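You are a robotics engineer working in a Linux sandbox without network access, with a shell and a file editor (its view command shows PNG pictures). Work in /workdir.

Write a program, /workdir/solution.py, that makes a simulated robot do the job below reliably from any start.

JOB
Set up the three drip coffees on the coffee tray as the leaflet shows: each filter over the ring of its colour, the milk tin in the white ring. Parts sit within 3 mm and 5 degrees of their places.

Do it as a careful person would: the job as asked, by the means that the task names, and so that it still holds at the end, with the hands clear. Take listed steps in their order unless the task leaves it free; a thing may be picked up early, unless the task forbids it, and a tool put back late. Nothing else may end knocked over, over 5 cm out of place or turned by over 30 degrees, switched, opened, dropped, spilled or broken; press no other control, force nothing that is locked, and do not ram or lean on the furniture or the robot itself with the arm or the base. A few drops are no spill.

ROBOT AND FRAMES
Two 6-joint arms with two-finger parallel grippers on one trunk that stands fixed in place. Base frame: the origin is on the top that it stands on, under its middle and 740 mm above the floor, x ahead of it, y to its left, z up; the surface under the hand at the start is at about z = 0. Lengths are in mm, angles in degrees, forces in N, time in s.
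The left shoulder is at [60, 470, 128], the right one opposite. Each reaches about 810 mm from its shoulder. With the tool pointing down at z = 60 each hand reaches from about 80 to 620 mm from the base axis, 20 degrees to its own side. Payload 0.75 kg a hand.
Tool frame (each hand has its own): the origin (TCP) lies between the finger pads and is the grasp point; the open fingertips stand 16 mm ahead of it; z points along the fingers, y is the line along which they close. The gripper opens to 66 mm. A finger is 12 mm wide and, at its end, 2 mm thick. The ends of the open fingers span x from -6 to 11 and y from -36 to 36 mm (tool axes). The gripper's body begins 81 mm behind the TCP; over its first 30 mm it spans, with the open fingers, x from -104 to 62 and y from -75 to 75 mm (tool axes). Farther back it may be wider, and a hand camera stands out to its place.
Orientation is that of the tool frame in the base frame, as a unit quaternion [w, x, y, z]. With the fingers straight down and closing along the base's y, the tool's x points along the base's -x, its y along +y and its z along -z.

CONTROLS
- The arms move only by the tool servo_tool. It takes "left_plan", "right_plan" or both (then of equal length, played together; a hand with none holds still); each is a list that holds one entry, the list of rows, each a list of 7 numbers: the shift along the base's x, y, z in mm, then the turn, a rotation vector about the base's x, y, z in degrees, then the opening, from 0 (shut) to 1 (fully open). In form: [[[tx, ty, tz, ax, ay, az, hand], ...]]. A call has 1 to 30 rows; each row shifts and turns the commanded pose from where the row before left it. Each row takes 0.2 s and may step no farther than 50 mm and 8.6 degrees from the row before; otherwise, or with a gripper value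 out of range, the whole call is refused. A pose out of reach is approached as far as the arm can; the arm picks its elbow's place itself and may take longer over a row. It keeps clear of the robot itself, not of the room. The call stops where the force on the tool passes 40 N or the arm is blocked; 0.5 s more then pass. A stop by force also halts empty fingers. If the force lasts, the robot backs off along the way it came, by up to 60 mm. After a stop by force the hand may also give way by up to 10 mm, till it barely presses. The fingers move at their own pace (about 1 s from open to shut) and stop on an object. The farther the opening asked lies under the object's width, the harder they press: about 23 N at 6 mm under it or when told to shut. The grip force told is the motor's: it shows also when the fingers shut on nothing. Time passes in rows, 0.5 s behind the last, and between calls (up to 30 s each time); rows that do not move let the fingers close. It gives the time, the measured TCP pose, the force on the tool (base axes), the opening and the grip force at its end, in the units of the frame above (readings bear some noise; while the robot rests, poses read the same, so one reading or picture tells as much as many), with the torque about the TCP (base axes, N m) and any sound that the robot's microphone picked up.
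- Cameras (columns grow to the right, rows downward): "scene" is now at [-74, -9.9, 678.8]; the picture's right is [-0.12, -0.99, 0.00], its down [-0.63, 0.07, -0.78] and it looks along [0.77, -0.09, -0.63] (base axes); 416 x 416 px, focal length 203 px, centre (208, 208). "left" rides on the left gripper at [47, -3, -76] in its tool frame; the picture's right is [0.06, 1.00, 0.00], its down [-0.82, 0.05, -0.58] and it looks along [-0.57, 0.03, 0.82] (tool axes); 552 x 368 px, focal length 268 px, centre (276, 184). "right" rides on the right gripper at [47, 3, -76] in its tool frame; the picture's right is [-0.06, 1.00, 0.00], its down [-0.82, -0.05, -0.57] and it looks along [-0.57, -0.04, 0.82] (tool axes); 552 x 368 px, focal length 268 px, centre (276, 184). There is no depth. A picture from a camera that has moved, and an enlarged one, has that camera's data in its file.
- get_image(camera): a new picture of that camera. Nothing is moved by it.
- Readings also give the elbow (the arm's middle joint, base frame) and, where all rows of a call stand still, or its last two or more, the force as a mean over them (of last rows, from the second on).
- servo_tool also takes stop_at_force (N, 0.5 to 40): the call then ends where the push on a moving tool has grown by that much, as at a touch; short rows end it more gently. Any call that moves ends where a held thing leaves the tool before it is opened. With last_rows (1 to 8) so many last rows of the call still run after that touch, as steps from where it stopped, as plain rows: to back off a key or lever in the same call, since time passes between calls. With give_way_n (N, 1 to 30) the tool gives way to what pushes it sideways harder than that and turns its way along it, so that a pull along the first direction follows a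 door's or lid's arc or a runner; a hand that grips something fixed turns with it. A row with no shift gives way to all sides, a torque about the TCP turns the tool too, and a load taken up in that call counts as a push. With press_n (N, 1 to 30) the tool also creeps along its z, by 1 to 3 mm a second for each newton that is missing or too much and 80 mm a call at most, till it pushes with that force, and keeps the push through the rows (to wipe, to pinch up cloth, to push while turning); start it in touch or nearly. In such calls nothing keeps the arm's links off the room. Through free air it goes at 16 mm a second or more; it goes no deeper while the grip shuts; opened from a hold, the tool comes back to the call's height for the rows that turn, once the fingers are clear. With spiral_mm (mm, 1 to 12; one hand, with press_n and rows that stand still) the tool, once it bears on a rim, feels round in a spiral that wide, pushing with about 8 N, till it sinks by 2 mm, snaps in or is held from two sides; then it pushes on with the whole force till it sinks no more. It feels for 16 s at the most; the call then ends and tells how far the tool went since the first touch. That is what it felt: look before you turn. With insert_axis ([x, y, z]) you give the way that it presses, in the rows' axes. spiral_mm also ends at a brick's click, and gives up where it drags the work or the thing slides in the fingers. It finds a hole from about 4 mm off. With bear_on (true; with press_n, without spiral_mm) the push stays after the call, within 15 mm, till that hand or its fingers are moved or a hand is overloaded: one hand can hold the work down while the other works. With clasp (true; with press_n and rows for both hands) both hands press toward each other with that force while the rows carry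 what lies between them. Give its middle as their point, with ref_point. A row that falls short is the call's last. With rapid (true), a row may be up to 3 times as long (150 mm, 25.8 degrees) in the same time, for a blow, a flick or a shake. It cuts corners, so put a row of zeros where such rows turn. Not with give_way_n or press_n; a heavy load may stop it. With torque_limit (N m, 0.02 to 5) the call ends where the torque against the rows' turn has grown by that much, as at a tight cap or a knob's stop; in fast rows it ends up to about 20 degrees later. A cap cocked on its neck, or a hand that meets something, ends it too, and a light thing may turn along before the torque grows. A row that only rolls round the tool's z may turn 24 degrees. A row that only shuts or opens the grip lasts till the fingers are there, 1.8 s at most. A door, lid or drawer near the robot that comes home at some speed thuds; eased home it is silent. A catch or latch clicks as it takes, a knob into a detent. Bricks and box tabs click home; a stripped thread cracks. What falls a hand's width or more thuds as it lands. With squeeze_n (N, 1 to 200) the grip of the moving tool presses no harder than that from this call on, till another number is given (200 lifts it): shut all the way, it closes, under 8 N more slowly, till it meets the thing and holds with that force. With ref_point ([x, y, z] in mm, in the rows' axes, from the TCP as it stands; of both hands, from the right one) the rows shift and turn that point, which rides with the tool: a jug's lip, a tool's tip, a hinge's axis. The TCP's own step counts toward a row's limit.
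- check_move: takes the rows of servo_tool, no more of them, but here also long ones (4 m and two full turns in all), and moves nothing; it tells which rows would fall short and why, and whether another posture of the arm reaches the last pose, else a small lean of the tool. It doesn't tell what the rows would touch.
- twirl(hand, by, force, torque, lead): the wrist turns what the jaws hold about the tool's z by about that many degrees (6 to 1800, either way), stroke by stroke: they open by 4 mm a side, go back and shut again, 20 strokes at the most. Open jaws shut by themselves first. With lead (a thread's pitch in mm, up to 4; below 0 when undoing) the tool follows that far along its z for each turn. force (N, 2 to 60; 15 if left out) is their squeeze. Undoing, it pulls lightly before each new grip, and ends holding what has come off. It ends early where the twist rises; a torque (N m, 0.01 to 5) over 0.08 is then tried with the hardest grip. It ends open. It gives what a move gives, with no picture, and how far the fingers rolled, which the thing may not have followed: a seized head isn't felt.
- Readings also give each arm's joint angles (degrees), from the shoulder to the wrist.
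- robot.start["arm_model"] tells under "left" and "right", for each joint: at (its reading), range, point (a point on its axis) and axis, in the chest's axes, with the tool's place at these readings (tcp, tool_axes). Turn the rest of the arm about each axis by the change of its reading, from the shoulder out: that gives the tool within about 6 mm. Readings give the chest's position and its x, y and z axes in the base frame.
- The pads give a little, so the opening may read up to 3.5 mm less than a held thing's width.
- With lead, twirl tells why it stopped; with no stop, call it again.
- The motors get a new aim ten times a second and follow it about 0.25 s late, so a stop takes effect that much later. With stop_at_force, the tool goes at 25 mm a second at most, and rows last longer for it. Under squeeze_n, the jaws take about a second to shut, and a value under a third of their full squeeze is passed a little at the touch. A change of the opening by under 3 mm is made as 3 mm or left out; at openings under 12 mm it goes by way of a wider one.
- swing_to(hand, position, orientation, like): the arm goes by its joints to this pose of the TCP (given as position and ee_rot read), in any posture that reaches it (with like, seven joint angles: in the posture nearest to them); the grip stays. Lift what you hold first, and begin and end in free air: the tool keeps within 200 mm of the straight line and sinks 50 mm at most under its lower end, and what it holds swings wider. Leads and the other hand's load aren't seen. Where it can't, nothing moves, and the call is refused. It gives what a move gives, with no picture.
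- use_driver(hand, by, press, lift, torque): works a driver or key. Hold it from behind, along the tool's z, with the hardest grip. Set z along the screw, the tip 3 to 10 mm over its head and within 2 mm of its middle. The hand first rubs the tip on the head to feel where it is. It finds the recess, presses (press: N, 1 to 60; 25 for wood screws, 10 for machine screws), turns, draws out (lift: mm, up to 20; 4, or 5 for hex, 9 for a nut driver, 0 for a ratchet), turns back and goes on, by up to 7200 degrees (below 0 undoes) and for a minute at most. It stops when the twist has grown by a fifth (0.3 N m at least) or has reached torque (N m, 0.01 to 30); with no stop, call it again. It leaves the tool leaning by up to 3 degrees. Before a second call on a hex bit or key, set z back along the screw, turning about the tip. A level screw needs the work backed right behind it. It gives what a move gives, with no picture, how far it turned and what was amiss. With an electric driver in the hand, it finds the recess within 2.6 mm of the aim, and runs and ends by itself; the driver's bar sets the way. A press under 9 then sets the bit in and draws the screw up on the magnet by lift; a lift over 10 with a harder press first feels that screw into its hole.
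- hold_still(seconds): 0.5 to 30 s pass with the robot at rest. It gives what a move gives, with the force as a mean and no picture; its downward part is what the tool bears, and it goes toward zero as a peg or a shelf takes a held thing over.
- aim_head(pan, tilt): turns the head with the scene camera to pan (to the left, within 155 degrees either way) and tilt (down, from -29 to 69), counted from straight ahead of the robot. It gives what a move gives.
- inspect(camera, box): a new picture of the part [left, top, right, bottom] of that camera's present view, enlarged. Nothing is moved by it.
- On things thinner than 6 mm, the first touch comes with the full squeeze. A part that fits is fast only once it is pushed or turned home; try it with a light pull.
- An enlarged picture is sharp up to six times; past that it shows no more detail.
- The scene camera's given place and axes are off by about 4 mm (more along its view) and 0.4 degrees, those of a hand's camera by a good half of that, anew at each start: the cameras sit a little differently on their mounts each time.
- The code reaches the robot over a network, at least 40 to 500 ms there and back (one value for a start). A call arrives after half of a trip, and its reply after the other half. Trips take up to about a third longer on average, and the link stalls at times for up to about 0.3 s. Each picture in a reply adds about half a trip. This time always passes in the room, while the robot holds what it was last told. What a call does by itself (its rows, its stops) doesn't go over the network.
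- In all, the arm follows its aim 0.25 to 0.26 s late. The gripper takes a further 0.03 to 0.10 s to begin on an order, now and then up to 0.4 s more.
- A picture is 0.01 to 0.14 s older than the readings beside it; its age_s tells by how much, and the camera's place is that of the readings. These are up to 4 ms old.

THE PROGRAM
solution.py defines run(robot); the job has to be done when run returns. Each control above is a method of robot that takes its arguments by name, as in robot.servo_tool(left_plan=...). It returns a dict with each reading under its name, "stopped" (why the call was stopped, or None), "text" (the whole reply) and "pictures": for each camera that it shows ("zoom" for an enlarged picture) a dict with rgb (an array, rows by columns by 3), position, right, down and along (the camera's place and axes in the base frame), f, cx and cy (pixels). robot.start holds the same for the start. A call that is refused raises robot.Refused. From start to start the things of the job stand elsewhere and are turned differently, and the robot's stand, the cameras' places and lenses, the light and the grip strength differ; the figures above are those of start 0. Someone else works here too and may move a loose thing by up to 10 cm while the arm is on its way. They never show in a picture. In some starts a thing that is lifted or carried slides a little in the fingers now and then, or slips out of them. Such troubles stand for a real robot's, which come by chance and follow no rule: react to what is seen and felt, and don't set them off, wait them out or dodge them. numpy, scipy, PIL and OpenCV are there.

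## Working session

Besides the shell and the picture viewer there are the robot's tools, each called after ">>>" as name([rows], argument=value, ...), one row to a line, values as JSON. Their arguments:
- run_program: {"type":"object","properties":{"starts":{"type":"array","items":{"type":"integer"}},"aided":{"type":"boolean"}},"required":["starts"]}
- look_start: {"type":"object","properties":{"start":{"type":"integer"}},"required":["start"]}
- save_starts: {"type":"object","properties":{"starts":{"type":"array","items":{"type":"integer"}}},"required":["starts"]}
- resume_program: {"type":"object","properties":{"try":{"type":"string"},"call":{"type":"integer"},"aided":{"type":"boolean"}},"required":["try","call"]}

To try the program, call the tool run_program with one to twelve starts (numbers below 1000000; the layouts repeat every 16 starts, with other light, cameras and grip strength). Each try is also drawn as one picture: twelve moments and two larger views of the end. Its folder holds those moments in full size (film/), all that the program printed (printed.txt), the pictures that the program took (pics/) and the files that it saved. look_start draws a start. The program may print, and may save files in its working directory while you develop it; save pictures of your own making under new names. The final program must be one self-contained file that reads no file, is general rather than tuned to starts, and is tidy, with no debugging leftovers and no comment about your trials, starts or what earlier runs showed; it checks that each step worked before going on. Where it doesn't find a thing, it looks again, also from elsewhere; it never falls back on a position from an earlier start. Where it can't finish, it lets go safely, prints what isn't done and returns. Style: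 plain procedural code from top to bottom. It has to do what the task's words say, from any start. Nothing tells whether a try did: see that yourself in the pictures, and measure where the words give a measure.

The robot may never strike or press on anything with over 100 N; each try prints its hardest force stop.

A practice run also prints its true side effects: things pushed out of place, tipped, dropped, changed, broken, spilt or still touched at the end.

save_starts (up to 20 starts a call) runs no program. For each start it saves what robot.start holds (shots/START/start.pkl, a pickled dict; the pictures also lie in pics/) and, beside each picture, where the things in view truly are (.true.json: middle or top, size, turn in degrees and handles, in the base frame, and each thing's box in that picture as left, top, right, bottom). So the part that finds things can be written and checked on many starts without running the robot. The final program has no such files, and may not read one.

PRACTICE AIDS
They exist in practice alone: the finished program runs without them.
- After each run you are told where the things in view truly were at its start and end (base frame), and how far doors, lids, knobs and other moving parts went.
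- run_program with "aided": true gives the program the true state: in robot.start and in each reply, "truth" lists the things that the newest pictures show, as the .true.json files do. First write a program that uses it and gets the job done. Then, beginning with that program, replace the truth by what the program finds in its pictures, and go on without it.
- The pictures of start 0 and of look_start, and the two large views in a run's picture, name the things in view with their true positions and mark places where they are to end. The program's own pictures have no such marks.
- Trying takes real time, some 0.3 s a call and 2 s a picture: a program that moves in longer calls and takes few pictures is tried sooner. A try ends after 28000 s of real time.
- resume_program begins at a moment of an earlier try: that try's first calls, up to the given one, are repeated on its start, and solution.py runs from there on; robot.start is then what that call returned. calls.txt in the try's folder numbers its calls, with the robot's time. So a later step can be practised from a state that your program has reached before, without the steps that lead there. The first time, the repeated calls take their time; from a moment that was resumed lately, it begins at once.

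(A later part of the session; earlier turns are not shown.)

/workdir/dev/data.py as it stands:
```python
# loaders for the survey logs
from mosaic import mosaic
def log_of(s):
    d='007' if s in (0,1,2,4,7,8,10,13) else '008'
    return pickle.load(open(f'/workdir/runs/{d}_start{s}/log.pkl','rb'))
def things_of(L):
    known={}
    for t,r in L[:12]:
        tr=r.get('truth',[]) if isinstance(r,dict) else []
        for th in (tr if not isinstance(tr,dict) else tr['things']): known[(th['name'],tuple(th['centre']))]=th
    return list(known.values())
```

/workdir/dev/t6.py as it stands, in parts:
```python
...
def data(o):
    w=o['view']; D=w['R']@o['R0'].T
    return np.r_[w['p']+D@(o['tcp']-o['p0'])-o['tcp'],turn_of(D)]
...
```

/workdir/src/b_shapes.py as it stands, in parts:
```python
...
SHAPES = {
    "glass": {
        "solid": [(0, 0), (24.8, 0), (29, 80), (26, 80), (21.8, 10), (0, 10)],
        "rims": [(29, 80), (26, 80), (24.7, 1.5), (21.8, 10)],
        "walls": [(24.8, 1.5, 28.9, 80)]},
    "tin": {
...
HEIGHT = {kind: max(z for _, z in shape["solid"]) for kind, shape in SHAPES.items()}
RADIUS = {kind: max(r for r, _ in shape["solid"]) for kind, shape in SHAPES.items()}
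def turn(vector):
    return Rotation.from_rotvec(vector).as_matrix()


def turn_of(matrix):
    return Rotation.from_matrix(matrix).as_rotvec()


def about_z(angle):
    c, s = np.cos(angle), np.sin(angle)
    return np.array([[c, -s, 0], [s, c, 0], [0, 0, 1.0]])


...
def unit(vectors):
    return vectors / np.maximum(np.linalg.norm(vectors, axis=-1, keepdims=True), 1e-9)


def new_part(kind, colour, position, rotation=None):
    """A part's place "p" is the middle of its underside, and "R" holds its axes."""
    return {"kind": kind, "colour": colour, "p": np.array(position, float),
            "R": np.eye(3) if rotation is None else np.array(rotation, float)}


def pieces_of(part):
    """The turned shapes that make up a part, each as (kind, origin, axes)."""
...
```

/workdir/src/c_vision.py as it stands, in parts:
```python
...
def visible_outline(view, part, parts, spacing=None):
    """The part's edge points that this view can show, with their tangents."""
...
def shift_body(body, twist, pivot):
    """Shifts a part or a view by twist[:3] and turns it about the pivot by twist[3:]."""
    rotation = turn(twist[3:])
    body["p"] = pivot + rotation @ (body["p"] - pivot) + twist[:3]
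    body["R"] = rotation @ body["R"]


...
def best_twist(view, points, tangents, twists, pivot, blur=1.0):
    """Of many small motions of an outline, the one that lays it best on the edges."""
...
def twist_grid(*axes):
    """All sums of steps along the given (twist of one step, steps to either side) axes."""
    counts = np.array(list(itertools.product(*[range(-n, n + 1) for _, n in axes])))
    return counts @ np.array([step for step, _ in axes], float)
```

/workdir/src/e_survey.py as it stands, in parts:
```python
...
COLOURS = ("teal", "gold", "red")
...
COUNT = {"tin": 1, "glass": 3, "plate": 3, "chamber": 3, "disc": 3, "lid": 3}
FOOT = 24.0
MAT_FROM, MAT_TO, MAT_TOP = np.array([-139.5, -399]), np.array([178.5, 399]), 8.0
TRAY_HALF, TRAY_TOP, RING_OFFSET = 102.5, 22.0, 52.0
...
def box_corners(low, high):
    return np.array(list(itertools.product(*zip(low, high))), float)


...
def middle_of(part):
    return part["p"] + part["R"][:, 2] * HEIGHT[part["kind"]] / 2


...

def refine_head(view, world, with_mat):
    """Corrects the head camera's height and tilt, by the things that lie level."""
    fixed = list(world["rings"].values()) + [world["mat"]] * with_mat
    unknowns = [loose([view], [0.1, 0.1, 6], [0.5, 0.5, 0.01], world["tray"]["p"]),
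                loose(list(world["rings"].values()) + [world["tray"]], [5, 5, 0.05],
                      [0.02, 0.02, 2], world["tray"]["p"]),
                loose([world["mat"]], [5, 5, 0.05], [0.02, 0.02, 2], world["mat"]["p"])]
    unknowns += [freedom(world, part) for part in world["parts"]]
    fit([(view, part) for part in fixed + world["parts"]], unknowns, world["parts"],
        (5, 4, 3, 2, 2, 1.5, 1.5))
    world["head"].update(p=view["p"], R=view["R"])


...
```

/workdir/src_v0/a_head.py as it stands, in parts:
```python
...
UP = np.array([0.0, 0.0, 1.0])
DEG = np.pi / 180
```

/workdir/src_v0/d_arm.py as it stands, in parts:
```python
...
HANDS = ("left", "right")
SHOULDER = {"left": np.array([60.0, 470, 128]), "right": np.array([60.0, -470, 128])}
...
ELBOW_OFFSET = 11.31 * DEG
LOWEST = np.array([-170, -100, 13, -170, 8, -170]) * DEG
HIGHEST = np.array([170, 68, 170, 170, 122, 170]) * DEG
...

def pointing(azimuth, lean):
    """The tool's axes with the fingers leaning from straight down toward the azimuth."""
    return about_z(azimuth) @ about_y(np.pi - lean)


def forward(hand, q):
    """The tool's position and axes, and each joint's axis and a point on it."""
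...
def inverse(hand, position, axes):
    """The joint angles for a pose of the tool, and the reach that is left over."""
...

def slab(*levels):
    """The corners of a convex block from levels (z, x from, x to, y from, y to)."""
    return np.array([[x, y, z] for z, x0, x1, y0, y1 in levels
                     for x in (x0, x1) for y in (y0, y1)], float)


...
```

```bash
cd /workdir
python3 - <<'E'
p='src/d_arm.py'; s=open(p).read()
a=s.index("LOWEST ="); b=s.index("def pointing")
s=s[:a]+'''LOWEST = np.array([-170, -95, 13, -120, 14, -160]) * DEG
HIGHEST = np.array([170, 66, 165, 120, 120, 160]) * DEG
FULL_OPENING = 66.0
HOME = {"left": np.array([300.0, 430, 300]), "right": np.array([300.0, -470, 300])}


'''+s[b:]
a=s.index("def slab")
s=s[:a]+'''def reach_left(hand, pose):
    """How much farther the arm could stretch at this pose; below zero if it can't take it."""
    q, left_over = inverse(hand, *pose)
    return left_over if (q > LOWEST).all() and (q < HIGHEST).all() else min(left_over, -1)


def gravity_torques(hand, q):
    """What the arm's weight asks of each joint, in N m."""
    _, axes, joint_axes, points = forward(hand, q)
    masses = [((points[1] + points[2]) / 2, 0.8), ((points[2] + points[3]) / 2, 0.75),
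              (points[3] + 70 * axes[:, 2], 0.8)]
    return np.array([sum(mass * np.cross(UP, middle - points[joint]) @ joint_axes[joint]
                         for middle, mass in masses[first:]) * 9.81e-3
                     for joint, first in enumerate((0, 0, 1, 2, 2, 2))])


def slab(*levels):
    """The corners of a convex block from levels (z, x from, x to, y from, y to)."""
    return np.array([[x, y, z] for z, x0, x1, y0, y1 in levels
                     for x in (x0, x1) for y in (y0, y1)], float)


def planes_of(corners):
    return np.unique(np.round(ConvexHull(corners).equations, 5), axis=0)


def skin_of(corners, spacing):
    """Points on the side faces and the two ends of a slab."""
    levels = corners.reshape(-1, 2, 2, 3)
    points = []
    for upper, lower in zip(levels, levels[1:]):
        count = int(np.abs(upper - lower).max() / spacing) + 2
        for share in np.linspace(0, 1, count):
            low, high = (upper + share * (lower - upper))[[0, 1], [0, 1]]
            xs, ys = (np.linspace(low[k], high[k], int((high - low)[k] / spacing) + 2) for k in (0, 1))
            points += [[x, y, low[2]] for x in xs for y in ys
                       if share in (0, 1) or x in xs[[0, -1]] or y in ys[[0, -1]]]
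    return np.array(points)


# The gripper in its tool frame. The finger is given with its pad at y = 0.
FINGER = slab((16.5, -3, 7.5, 0, 2.5), (-15, -14, 19, 0, 14), (-46, -26, 30, 0, 22),
              (-70, -20, 24, 0, 22))
GRIPPER = [slab((-68, -22, 22, -77, 77), (-95, -22, 22, -77, 77)),
           slab((-92, -46, 22, -22, 22), (-215, -46, 32, -32, 32)),
           slab((-85, -128, -45, -28, 28), (-132, -128, -45, -28, 28)),
           slab((-70, 20, 62, -14, 14), (-93, 20, 62, -14, 14))]
FINGER_PLANES = planes_of(FINGER)
GRIPPER_PLANES = [planes_of(corners) for corners in GRIPPER]
FINGER_SKIN = np.vstack([skin_of(FINGER[:8], 6), skin_of(FINGER[4:], 16)])
GRIPPER_SKIN = np.vstack([skin_of(corners, 20) for corners in GRIPPER])
PAD = np.array([[x, 0, 16.5 - depth] for depth in np.arange(0, 20, 0.5)
                for x in np.linspace(-3 - depth / 3, 7.5 + depth / 3, int(21 + depth * 4 / 3))])
# The edges of the open fingers that the hand's camera sees against the background.
FINGER_LINES = np.array([[[7.1, -33, 16.7], [-2.7, -33, 16.3]], [[-3.4, -33, 7.6], [-11.6, -33, -40.5]],
                         [[8.4, -40.3, 10.2], [19.5, -37, -21.9]], [[7.1, 33, 16.7], [-2.8, 33, 16.4]],
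                         [[-3.4, 33, 7.6], [-11.6, 33, -40.5]], [[8.3, 40.6, 10.5], [17.4, 38.7, -16.6]]])


def placed_planes(planes, position, axes, margin=0):
    normals = planes[:, :3] @ axes.T
    return np.c_[normals, planes[:, 3] - normals @ position - margin]


def gripper_blocks(pose, opening, margin, with_body):
    """The gripper as convex blocks in the base frame, to tell what it hides."""
    finger = FINGER_PLANES - np.outer(FINGER_PLANES[:, 1] * opening / 2, [0, 0, 0, 1])
    blocks = [finger, finger * [1, -1, 1, 1]] + (GRIPPER_PLANES if with_body else [])
    return [placed_planes(planes, *pose, margin) for planes in blocks]


'''
open(p,'w').write(s)
p='src/e_survey.py'; s=open(p).read()
s=s.replace('''def refine_head(''','''def find_leaflet(whole):
    """The leaflet's stand as a block, found by the outline of its foot."""
    foot = new_part("stand", None, [200, -30, 0])
    corners = np.c_[box_corners([-95, -210], [95, 210]), np.zeros(4)]
    foot["lines"] = corners[[[0, 1], [1, 3], [3, 2], [2, 0]]]
    steps = np.diag([3, 3, 0, 0, 0, 1.5 * DEG])
    twists = twist_grid((steps[0], 12), (steps[1], 55), (steps[5], 8))
    twist, _ = best_twist(whole, *visible_outline(whole, foot, []), twists, foot["p"])
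    shift_body(foot, twist, foot["p"])
    wedge = slab((0, -100, 105, -215, 215), (272, -75, -40, -215, 215))
    return placed_planes(planes_of(wedge), foot["p"], foot["R"])


def refine_head(''')
open(p,'w').write(s)
E
cat > src/f_plan.py <<'E'
# ---------------------------------------------------------------- planning

# For each kind: how low the fingertips go on it, the top and the width of what they
# pinch, and how far the fingers open to take it and to let it go.
GRIPS = {"glass": (65, 80, 57.5, 66, 66), "tin": (35, 52, 50, 66, 62),
         "plate": (10, 17, 56, 66, 66), "chamber": (47, 62, 57, 66, 66),
         "disc": (23.5, 32, 12.8, 34, 18), "lid": (18, 29, 15, 36, 28)}
# For each kind: what it sits in, its height over that part's underside, and how deep it dips in.
SEATS = {"tin": ("ring", 0, 12), "glass": ("ring", 0, 12), "plate": ("glass", 73.5, 6.5),
         "chamber": ("plate", 8.5, 8.5), "disc": ("chamber", 22, 40), "lid": ("chamber", 56, 6)}
STEPS = [("tin", "glass"), ("plate",), ("chamber",), ("disc",), ("lid",)]
LEANS = np.array([0, 8, 14, 19, 24, 28, 32, 36, 40, 44, 48, 52, 56, 60, 64, 68]) * DEG
SWERVES = np.arange(-96, 97, 12) * DEG
BACK_OFF, LIFT, HOVER = 50.0, 16.0, 10.0
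SPARE_REACH = 10.0


def distance_map(profile):
    """The distance from a part over (height + 100, radius), at two cells a millimetre."""
    free = np.ones((560, 280), np.uint8)
    cv2.fillPoly(free, [np.int32(np.rint(np.array(profile) * 2 + [0, 200]))], 0)
    return cv2.distanceTransform(free, cv2.DIST_L2, cv2.DIST_MASK_PRECISE) / 2


DISTANCES = {kind: distance_map(shape["solid"]) for kind, shape in SHAPES.items()}


def clearance(points, margins, parts, blocks=()):
    """For each row of points, the least distance to the parts and blocks, less the margins."""
    gaps = np.full(points.shape[:2], 100.0)
    for planes in blocks:
        gaps = np.minimum(gaps, (points @ planes[:, :3].T + planes[:, 3]).max(-1))
    for part in parts:
        near = np.sum((points - middle_of(part)) ** 2, -1) < 125 ** 2
        for kind, origin, axes in pieces_of(part) if near.any() else []:
            local = (points[near] - origin) @ axes
            row = np.clip(2 * local[:, 2] + 200.5, 0, 559).astype(int)
            column = np.minimum(2 * np.hypot(local[:, 0], local[:, 1]) + 0.5, 279).astype(int)
            gaps[near] = np.minimum(gaps[near], DISTANCES[kind][row, column])
    return (gaps - margins).min(1)


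def ground_of(world):
    """The table, the mat and the tray, as blocks."""
    mat = slab(*[(z, MAT_FROM[0], MAT_TO[0], MAT_FROM[1], MAT_TO[1]) for z in (0, -50)])
    tray = slab(*[(z, -TRAY_HALF, TRAY_HALF, -TRAY_HALF, TRAY_HALF) for z in (0, -50)])
    return [np.array([[0, 0, 1.0, 0]])] + [
        placed_planes(planes_of(corners), world[name]["p"], world[name]["R"])
        for name, corners in (("mat", mat), ("tray", tray))]


def skin_of_part(part):
    """Points all over a part, in its own frame."""
    around = np.linspace(0, 2 * np.pi, 16, endpoint=False)
    points = []
    for kind, origin, axes in pieces_of(dict(part, p=np.zeros(3), R=np.eye(3))):
        profile = np.array(SHAPES[kind]["solid"], float)
        for r, z in np.vstack([profile, (profile[1:] + profile[:-1]) / 2]):
            points.append(np.c_[r * np.cos(around), r * np.sin(around), np.full(16, z)] @ axes.T + origin)
    return np.vstack(points)


def robot_points(hand, poses, opening, load=None):
    """Points on the arm and its load at each pose, and the room that each point needs."""
    finger = FINGER_SKIN + [0, opening / 2, 0]
    finger_margin = 1 + np.clip(-10 - FINGER_SKIN[:, 2], 0, 50) / 10
    tool = np.vstack([finger, finger * [1, -1, 1], GRIPPER_SKIN] + ([] if load is None else [load]))
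    margins = np.r_[finger_margin, finger_margin, np.full(len(GRIPPER_SKIN), 7.0),
                    np.zeros(0 if load is None else len(load)), np.full(8, 52.0), np.full(8, 42.0)]
    shares = np.linspace(0.125, 1, 8)[:, None]
    points = []
    for position, axes in poses:
        shoulder, elbow, wrist = forward(hand, inverse(hand, position, axes)[0])[3][1:4]
        points.append(np.vstack([tool @ axes.T + position, shoulder + shares * (elbow - shoulder),
                                 elbow + shares * (wrist - elbow)]))
    return np.array(points), margins


def heading_of(hand, position):
    return np.arctan2(position[1] - SHOULDER[hand][1], position[0] - SHOULDER[hand][0])


def yaw_of(axes):
    return np.arctan2(axes[1, 0], axes[0, 0])


def aligning(start, end):
    """The least turn that takes one direction to another."""
    hinge = np.cross(start, end)
    return turn(unit(hinge) * np.arctan2(np.linalg.norm(hinge), start @ end))


def shifted(pose, shift):
    return pose[0] + shift, pose[1]


def backed_off(pose, distance):
    return shifted(pose, -distance * pose[1][:, 2])


def gripping(part, lean, azimuth):
    """The tool's pose that pinches the part in the middle of the pads."""
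    low, top = GRIPS[part["kind"]][:2]
    pad = PAD @ pointing(0, lean).T
    height = low - pad[:, 2].min()
    ahead = pad[pad[:, 2] + height < top, 0].mean()
    frame = aligning(UP, part["R"][:, 2]) @ about_z(azimuth)
    return part["p"] + frame @ [-ahead, 0, height], frame @ pointing(0, lean)


def hold_of(pose, part):
    """The part's place and axes in the tool's frame."""
    return (part["p"] - pose[0]) @ pose[1], pose[1].T @ part["R"]


def pose_cost(hand, pose, rise, opening, touching, others, world):
    """How awkward it is to work at this pose, from above and from behind; None if it can't be."""
    poses = [pose, shifted(pose, rise * UP), backed_off(pose, BACK_OFF / 2), backed_off(pose, BACK_OFF)]
    reach = min(reach_left(hand, poses[k]) for k in (1, 0, 3))
    if reach < SPARE_REACH:
        return None
    points, margins = robot_points(hand, poses, opening)
    if clearance(points[:1], margins, touching, world["ground"])[0] < 0:
        return None
    room = clearance(points, margins, others, [world["leaflet"]]).min()
    if room < 2:
        return None
    return max(0, 14 - room) ** 2 / 15 + max(0, 28 - reach) ** 2 / 60


def setting_down(goal, lean, azimuth):
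    """The goal as it is set down: on the mat a steep hold leaves a flat part tipped."""
    tipped = max(0, lean - 48 * DEG) if goal.get("seat") is None else 0
    if tipped and HEIGHT[goal["kind"]] > 40:
        return goal
    hinge = about_z(azimuth)[:, 1]
    return dict(goal, p=goal["p"] + UP * FOOT * np.sin(tipped), R=turn(hinge * tipped) @ goal["R"])


def moves_for(world, part, goal, others, hands=HANDS):
    """The ways for one hand to take the part to the goal, from the easiest on."""
    kind, seat = part["kind"], goal.get("seat")
    _, _, _, wide, release = GRIPS[kind]
    rise = HOVER + (SEATS[kind][2] if seat is not None else 0)
    near_goal = [other for other in others if other is not seat]
    costs, guesses, ready = {}, [], []
    for hand in hands:
        farthest = max(np.linalg.norm((body["p"] - SHOULDER[hand])[:2]) for body in (part, goal))
        first, second = heading_of(hand, part["p"]), heading_of(hand, goal["p"])
        for lean, swerve in itertools.product(LEANS, SWERVES):
            if farthest > 600 + 215 * np.sin(lean + np.arccos(min(1, part["R"][2, 2]))):
                continue
            if kind == "chamber":
                turned = first + swerve + yaw_of(goal["R"]) - yaw_of(part["R"]) - second
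                last_swerves = [(turned + np.pi / 2) % np.pi - np.pi / 2]
            else:
                last_swerves = SWERVES[3:-3]
            for last in last_swerves:
                effort = 14 * lean ** 2 + 2.5 * swerve ** 2 + 6 * last ** 2
                guesses.append((effort, hand, lean, first + swerve, second + last))
    for effort, hand, lean, take, put in sorted(guesses) + [(np.inf,) + (None,) * 4]:
        ready.sort(key=lambda move: move["cost"])
        while ready and ready[0]["cost"] <= effort:
            yield ready.pop(0)
        if hand is None:
            break
        if ("put", hand, lean, put) not in costs:
            landed = setting_down(goal, lean, put)
            costs["put", hand, lean, put] = pose_cost(
                hand, gripping(landed, lean, put), rise, release,
                [landed] + [seat] * (seat is not None), near_goal, world)
        if costs["put", hand, lean, put] is None:
            continue
        if ("take", hand, lean, take) not in costs:
            under = [other for other in others if other is part.get("seat")]
            costs["take", hand, lean, take] = pose_cost(
                hand, gripping(part, lean, take), LIFT, wide, [part] + under,
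                [other for other in others if other is not part.get("seat")], world)
        if costs["take", hand, lean, take] is not None:
            cost = effort + costs["put", hand, lean, put] + costs["take", hand, lean, take]
            ready.append({"cost": cost, "hand": hand, "lean": lean, "take": take, "put": put,
                          "part": part, "goal": setting_down(goal, lean, put), "rise": rise})


def poses_between(hand, start, end, shares):
    """Poses on the straight way; the tool turns the way that the wrist can follow."""
    first, last = heading_of(hand, start[0]), heading_of(hand, end[0])
    relative = about_z(-first) @ start[1]
    twist = turn_of(about_z(-last) @ end[1] @ relative.T)
    return [(start[0] + share * (end[0] - start[0]),
             about_z(first + share * (last - first)) @ turn(share * twist) @ relative)
            for share in shares]


def distance_between(start, end):
    """The way from pose to pose, with a degree of turn counted as four millimetres."""
    return max(np.linalg.norm(end[0] - start[0]),
               4 * np.linalg.norm(turn_of(end[1] @ start[1].T)) / DEG)


def raised(hand, pose, height, drawn_in):
    """The pose lifted to a height, and drawn in as far as it must be to stay in reach."""
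    inward = -about_z(heading_of(hand, pose[0]))[:, 0]
    pose = shifted(pose, max(0, height - pose[0][2]) * UP + drawn_in * inward)
    for _ in range(12):
        missing = SPARE_REACH - inverse(hand, *pose)[1]
        if missing <= 0:
            break
        pose = shifted(pose, (missing + 2) * inward)
    return pose


def route(world, hand, start, end, opening, obstacles, load=None):
    """The corners of a low way from pose to pose that keeps clear of things, or None."""
    blocks = world["ground"] + [world["leaflet"]]
    ends = clearance(*robot_points(hand, [start, end], opening, load), obstacles, blocks)
    for wanted, drawn_in, height in itertools.product((14, 7), (0, 60), range(30, 330, 20)):
        if height < min(start[0][2], end[0][2]) - 20:
            continue
        corners = [start, raised(hand, start, height, drawn_in), raised(hand, end, height, drawn_in), end]
        poses = [pose for a, b in zip(corners, corners[1:]) for pose in poses_between(
            hand, a, b, np.linspace(0, 1, int(distance_between(a, b) / 14) + 2)[1:])]
        if min(reach_left(hand, pose) for pose in poses) < min(4, reach_left(hand, start)):
            continue
        places = np.array([pose[0] for pose in poses])
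        needed = np.minimum(ends[0] - 1 + 0.25 * np.linalg.norm(places - start[0], axis=1),
                            ends[1] - 1 + 0.25 * np.linalg.norm(places - end[0], axis=1))
        room = clearance(*robot_points(hand, poses, opening, load), obstacles, blocks)
        if (room >= np.minimum(needed, wanted)).all():
            return corners[1:]
    return None


def load_of(part, hold):
    return skin_of_part(part) @ hold[1].T + hold[0]


def can_carry(world, move, others):
    """Whether there is a way from the lifted part to the place over its goal."""
    taking = gripping(move["part"], move["lean"], move["take"])
    putting = gripping(move["goal"], move["lean"], move["put"])
    load = load_of(move["part"], hold_of(taking, move["part"]))
    return route(world, move["hand"], shifted(taking, LIFT * UP), shifted(putting, move["rise"] * UP),
                 GRIPS[move["part"]["kind"]][2], others, load) is not None


def best_move(world, part, goal, others, hands=HANDS):
    for move in itertools.islice(moves_for(world, part, goal, others, hands), 0, 24, 3):
        if can_carry(world, move, others):
            return move
    return None


def placed_part(world, kind, ring):
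    """The part of this kind that is set up over the ring, or the ring itself."""
    if kind == "ring":
        return world["rings"][ring]
    return next((part for part in world["parts"]
                 if part["kind"] == kind and part.get("ring") == ring), None)


def rings_for(kind):
    return ("white",) if kind == "tin" else COLOURS


def goal_of(world, kind, ring):
    """Where a part of this kind belongs over the ring, by what stands there so far."""
    below, height, _ = SEATS[kind]
    seat = placed_part(world, below, ring) or goal_of(world, below, ring)
    inward = (world["rings"][ring]["p"] - seat["p"]) * [1, 1, 0]
    place = seat["p"] + height * UP + unit(inward) * min(0.5, np.linalg.norm(inward))
    goal = new_part(kind, None, place, world["tray"]["R"] @ about_z(np.pi / 2))
    return dict(goal, seat=seat, ring=ring, handles=True)


def open_goals(world, kinds):
    return [goal_of(world, kind, ring) for kind in kinds for ring in rings_for(kind)
            if placed_part(world, kind, ring) is None]


def standing(world, but=None):
    return [part for part in world["parts"] + list(world["rings"].values()) if part is not but]


def foreseen(world, part, goal):
    """What will stand around when the part's turn comes, at the most."""
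    step = next(k for k, kinds in enumerate(STEPS) if part["kind"] in kinds)
    earlier = sum(STEPS[:step], ())
    staying = [other for other in standing(world, part)
               if other["kind"] not in earlier or other.get("ring")]
    coming = [other for other in open_goals(world, earlier + STEPS[step])
              if other["ring"] != goal["ring"] or other["kind"] not in (goal["kind"], goal["seat"]["kind"])]
    return staying + coming


def foreseen_cost(world, part, goal):
    move = next(moves_for(world, part, goal, foreseen(world, part, goal)), None)
    return np.inf if move is None else move["cost"]


def pairings(world, kind):
    """The loose parts of a kind, each with its goal and the cost of taking it straight there."""
    parts = [part for part in world["parts"] if part["kind"] == kind and not part.get("ring")]
    goals = open_goals(world, [kind])
    costs = {(i, j): foreseen_cost(world, part, goal) for i, part in enumerate(parts)
             for j, goal in enumerate(goals) if part["colour"] in (None, goal["ring"])}
    orders = [list(enumerate(order)) for order in itertools.permutations(range(len(goals)), len(parts))]
    best = min((order for order in orders if all(pair in costs for pair in order)), default=[],
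               key=lambda order: sum(min(costs[i, j], 60) + 0.002 * np.linalg.norm(
                   parts[i]["p"] - goals[j]["p"]) for i, j in order))
    return [(parts[i], goals[j], costs[i, j]) for i, j in sorted(best, key=lambda pair: pair[1])]


def free_spots(world, part):
    """Level places on the mat with room around them, each with the room that it has."""
    size = 40 if part["kind"] == "chamber" else RADIUS[part["kind"]]
    mat, tray = world["mat"], world["tray"]
    spots = []
    for x, y in itertools.product(np.arange(MAT_FROM[0] + FOOT + 8, MAT_TO[0] - FOOT - 8, 20),
                                  np.arange(MAT_FROM[1] + FOOT + 8, MAT_TO[1] - FOOT - 8, 20)):
        spot = mat["p"] + mat["R"] @ [x, y, 0]
        off_tray = np.maximum(np.abs((spot - tray["p"]) @ tray["R"])[:2] - TRAY_HALF, 0)
        room = min([np.linalg.norm(off_tray)] + [
            np.linalg.norm((spot - middle_of(other))[:2]) - RADIUS[other["kind"]]
            for other in world["parts"] if other is not part]) - size
        if room > 8:
            spots.append((spot, room))
    return spots


def stretch(hand, place):
    """A rough cost of working that far from the shoulder."""
    return (max(0, np.linalg.norm((place - SHOULDER[hand])[:2]) - 540) / 60) ** 2


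def staging_move(world, part, goal):
    """A move to a spot on the mat from which the part can later be taken to its goal."""
    first = min(HANDS, key=lambda hand: stretch(hand, part["p"]))
    guesses = [(stretch(first, spot) + 2 * stretch(second, spot) + 4 * stretch(second, goal["p"])
                + max(0, 35 - room) / 6 + np.linalg.norm(spot - part["p"]) / 250, second, tuple(spot))
               for spot, room in free_spots(world, part) for second in HANDS]
    later, others, found = foreseen(world, part, goal), standing(world, part), []
    for _, second, spot in sorted(guesses)[:40]:
        swing = heading_of(second, spot) - heading_of(second, goal["p"])
        stop = dict(part, p=np.array(spot), R=about_z(swing) @ goal["R"], seat=None, ring=None)
        onward = next(moves_for(world, stop, goal, later, [second]), None)
        move = onward and best_move(world, part, stop, others)
        if move:
            found.append(dict(move, cost=move["cost"] + 1.5 * onward["cost"]))
            if len(found) == 4:
                break
    return min(found, key=lambda move: move["cost"], default=None)


def next_move(world):
    """The next move: the next part in the leaflet's order, or fetching one that lies badly."""
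    kinds = next(kinds for kinds in STEPS if open_goals(world, kinds))
    pairs = [pair for step in STEPS for kind in step for pair in pairings(world, kind)]
    for part, goal, cost in pairs:
        if cost == np.inf and (move := staging_move(world, part, goal)):
            return move
    for part, goal, _ in pairs:
        if part["kind"] in kinds and (move := best_move(world, part, goal, standing(world, part))):
            return move
    for part, goal, _ in pairs:
        if part["kind"] in kinds and (move := staging_move(world, part, goal)):
            return move
    return None


E
cat > dev/t17.py <<'E'
exec(open('dev/lib.py').read()); exec(open('dev/data.py').read())
import time
def do(s):
    W=pickle.load(open(f'/tmp/world{s}.pkl','rb')); W['leaflet']=find_leaflet(W['head']); W['ground']=ground_of(W); t0=time.time(); out=[]
    for k in range(30):
        if not open_goals(W,COUNT): break
        m=next_move(W)
        if m is None: out.append('STUCK '+str([(p['kind'],p['colour'],p['p'].round()) for p in W['parts'] if not p.get('ring')][:3])); break
        p,g=m['part'],m['goal']; h=m['hand']
        txt='%s%s>%s %s%.0f/%.0f/%.0f c%.0f'%(p['kind'][:2],(p['colour'] or ' ')[0].upper().strip(),(g.get('ring') or '(%d,%d)'%tuple(g['p'][:2]))[:None if not g.get('ring') else 1],h[0].upper(),m['lean']/DEG,(m['take']-heading_of(h,p['p']))/DEG,(m['put']-heading_of(h,g['p']))/DEG,m['cost'])
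        if not g.get('ring'): txt='**(%d,%d)'%tuple(p['p'][:2])+txt
        if not g.get('ring') or m['cost']>9: out.append(txt)
        p.update(p=g['p'].copy(),R=about_z(yaw_of(g['R'])),ring=g.get('ring'),seat=g.get('seat'))
        if not g.get('ring'): p['p'][2]=8
    print(s,'t%.0f'%(time.time()-t0),k,' | '.join(out),flush=True)
for s in eval(sys.argv[1]): do(s)
E
export OMP_NUM_THREADS=1 OPENBLAS_NUM_THREADS=1; (timeout 550 python3 dev/t17.py 'range(8)' > /tmp/a.txt 2>&1 & timeout 550 python3 dev/t17.py 'range(8,16)' > /tmp/b.txt 2>&1; wait); cat /tmp/a.txt /tmp/b.txt
```

```text
0 t90 13 **(680,241)di>(375,240) L40/0/-24 c10 | chR>r L36/60/-18 c13 | STUCK [('lid', 'red', array([592., 197.,   8.])), ('lid', 'teal', array([589., 333.,   8.])), ('lid', 'gold', array([ 652., -344.,    8.]))]
8 t222 10 **(651,-24)liR>(565,-348) R52/12/-48 c19 | plT>t R44/0/0 c9 | STUCK [('disc', None, array([ 526., -168.,    8.])), ('disc', None, array([ 598., -278.,    8.])), ('chamber', 'red', array([386., 137.,   8.]))]
9 t76 12 STUCK [('lid', 'gold', array([ 616., -369.,    8.])), ('disc', None, array([683., -79.,   4.])), ('lid', 'red', array([673.,  73.,   6.]))]
10 t227 13 **(668,-151)di>(553,-235) R52/0/24 c20 | chR>r L44/-96/4 c19 | STUCK [('disc', None, array([415., 206.,   8.])), ('lid', 'red', array([651.,  48.,   8.])), ('lid', 'teal', array([500., 189.,   8.]))]
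```

```bash
cd /workdir; ls -la src dev; wc -l src/*
```

```text
dev:
total 104
drwxr-xr-x  2 agent agent 4096 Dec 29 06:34 .
drwxr-xr-x 11 agent agent 4096 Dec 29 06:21 ..
-rwxr-xr-x  1 agent agent  202 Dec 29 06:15 build.sh
-rw-r--r--  1 agent agent  452 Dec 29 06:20 data.py
-rw-r--r--  1 agent agent 2745 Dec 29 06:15 e_lag.py
-rw-r--r--  1 agent agent 1840 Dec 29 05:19 exp_common.py
-rw-r--r--  1 agent agent  893 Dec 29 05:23 kin0.py
-rw-r--r--  1 agent agent 1824 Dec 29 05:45 lib.py
-rw-r--r--  1 agent agent  635 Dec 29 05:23 mosaic.py
-rw-r--r--  1 agent agent 2363 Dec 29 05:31 t1.py
-rw-r--r--  1 agent agent 1299 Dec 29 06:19 t10.py
-rw-r--r--  1 agent agent 1140 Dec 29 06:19 t11.py
-rw-r--r--  1 agent agent  640 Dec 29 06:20 t12.py
-rw-r--r--  1 agent agent 1468 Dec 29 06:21 t13.py
-rw-r--r--  1 agent agent 2262 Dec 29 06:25 t14.py
-rw-r--r--  1 agent agent 1253 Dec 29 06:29 t15.py
-rw-r--r--  1 agent agent 1930 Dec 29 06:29 t16.py
-rw-r--r--  1 agent agent 1166 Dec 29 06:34 t17.py
-rw-r--r--  1 agent agent  728 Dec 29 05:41 t2.py
-rw-r--r--  1 agent agent 2139 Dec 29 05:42 t3.py
-rw-r--r--  1 agent agent 2950 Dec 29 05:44 t4.py
-rw-r--r--  1 agent agent 1137 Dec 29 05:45 t5.py
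-rw-r--r--  1 agent agent 2680 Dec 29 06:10 t6.py
-rw-r--r--  1 agent agent  336 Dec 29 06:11 t7.py
-rw-r--r--  1 agent agent  380 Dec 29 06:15 t8.py
-rw-r--r--  1 agent agent 1289 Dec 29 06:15 t9.py

src:
total 76
drwxr-xr-x  2 agent agent  4096 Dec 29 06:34 .
drwxr-xr-x 11 agent agent  4096 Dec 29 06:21 ..
-rw-r--r--  1 agent agent   580 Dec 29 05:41 a_head.py
-rw-r--r--  1 agent agent  6696 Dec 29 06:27 b_shapes.py
-rw-r--r--  1 agent agent  9791 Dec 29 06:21 c_vision.py
-rw-r--r--  1 agent agent  5786 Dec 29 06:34 d_arm.py
-rw-r--r--  1 agent agent 14999 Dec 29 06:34 e_survey.py
-rw-r--r--  1 agent agent 17796 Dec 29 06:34 f_plan.py
   17 src/a_head.py
  150 src/b_shapes.py
  197 src/c_vision.py
  116 src/d_arm.py
  304 src/e_survey.py
  370 src/f_plan.py
 1154 total
```

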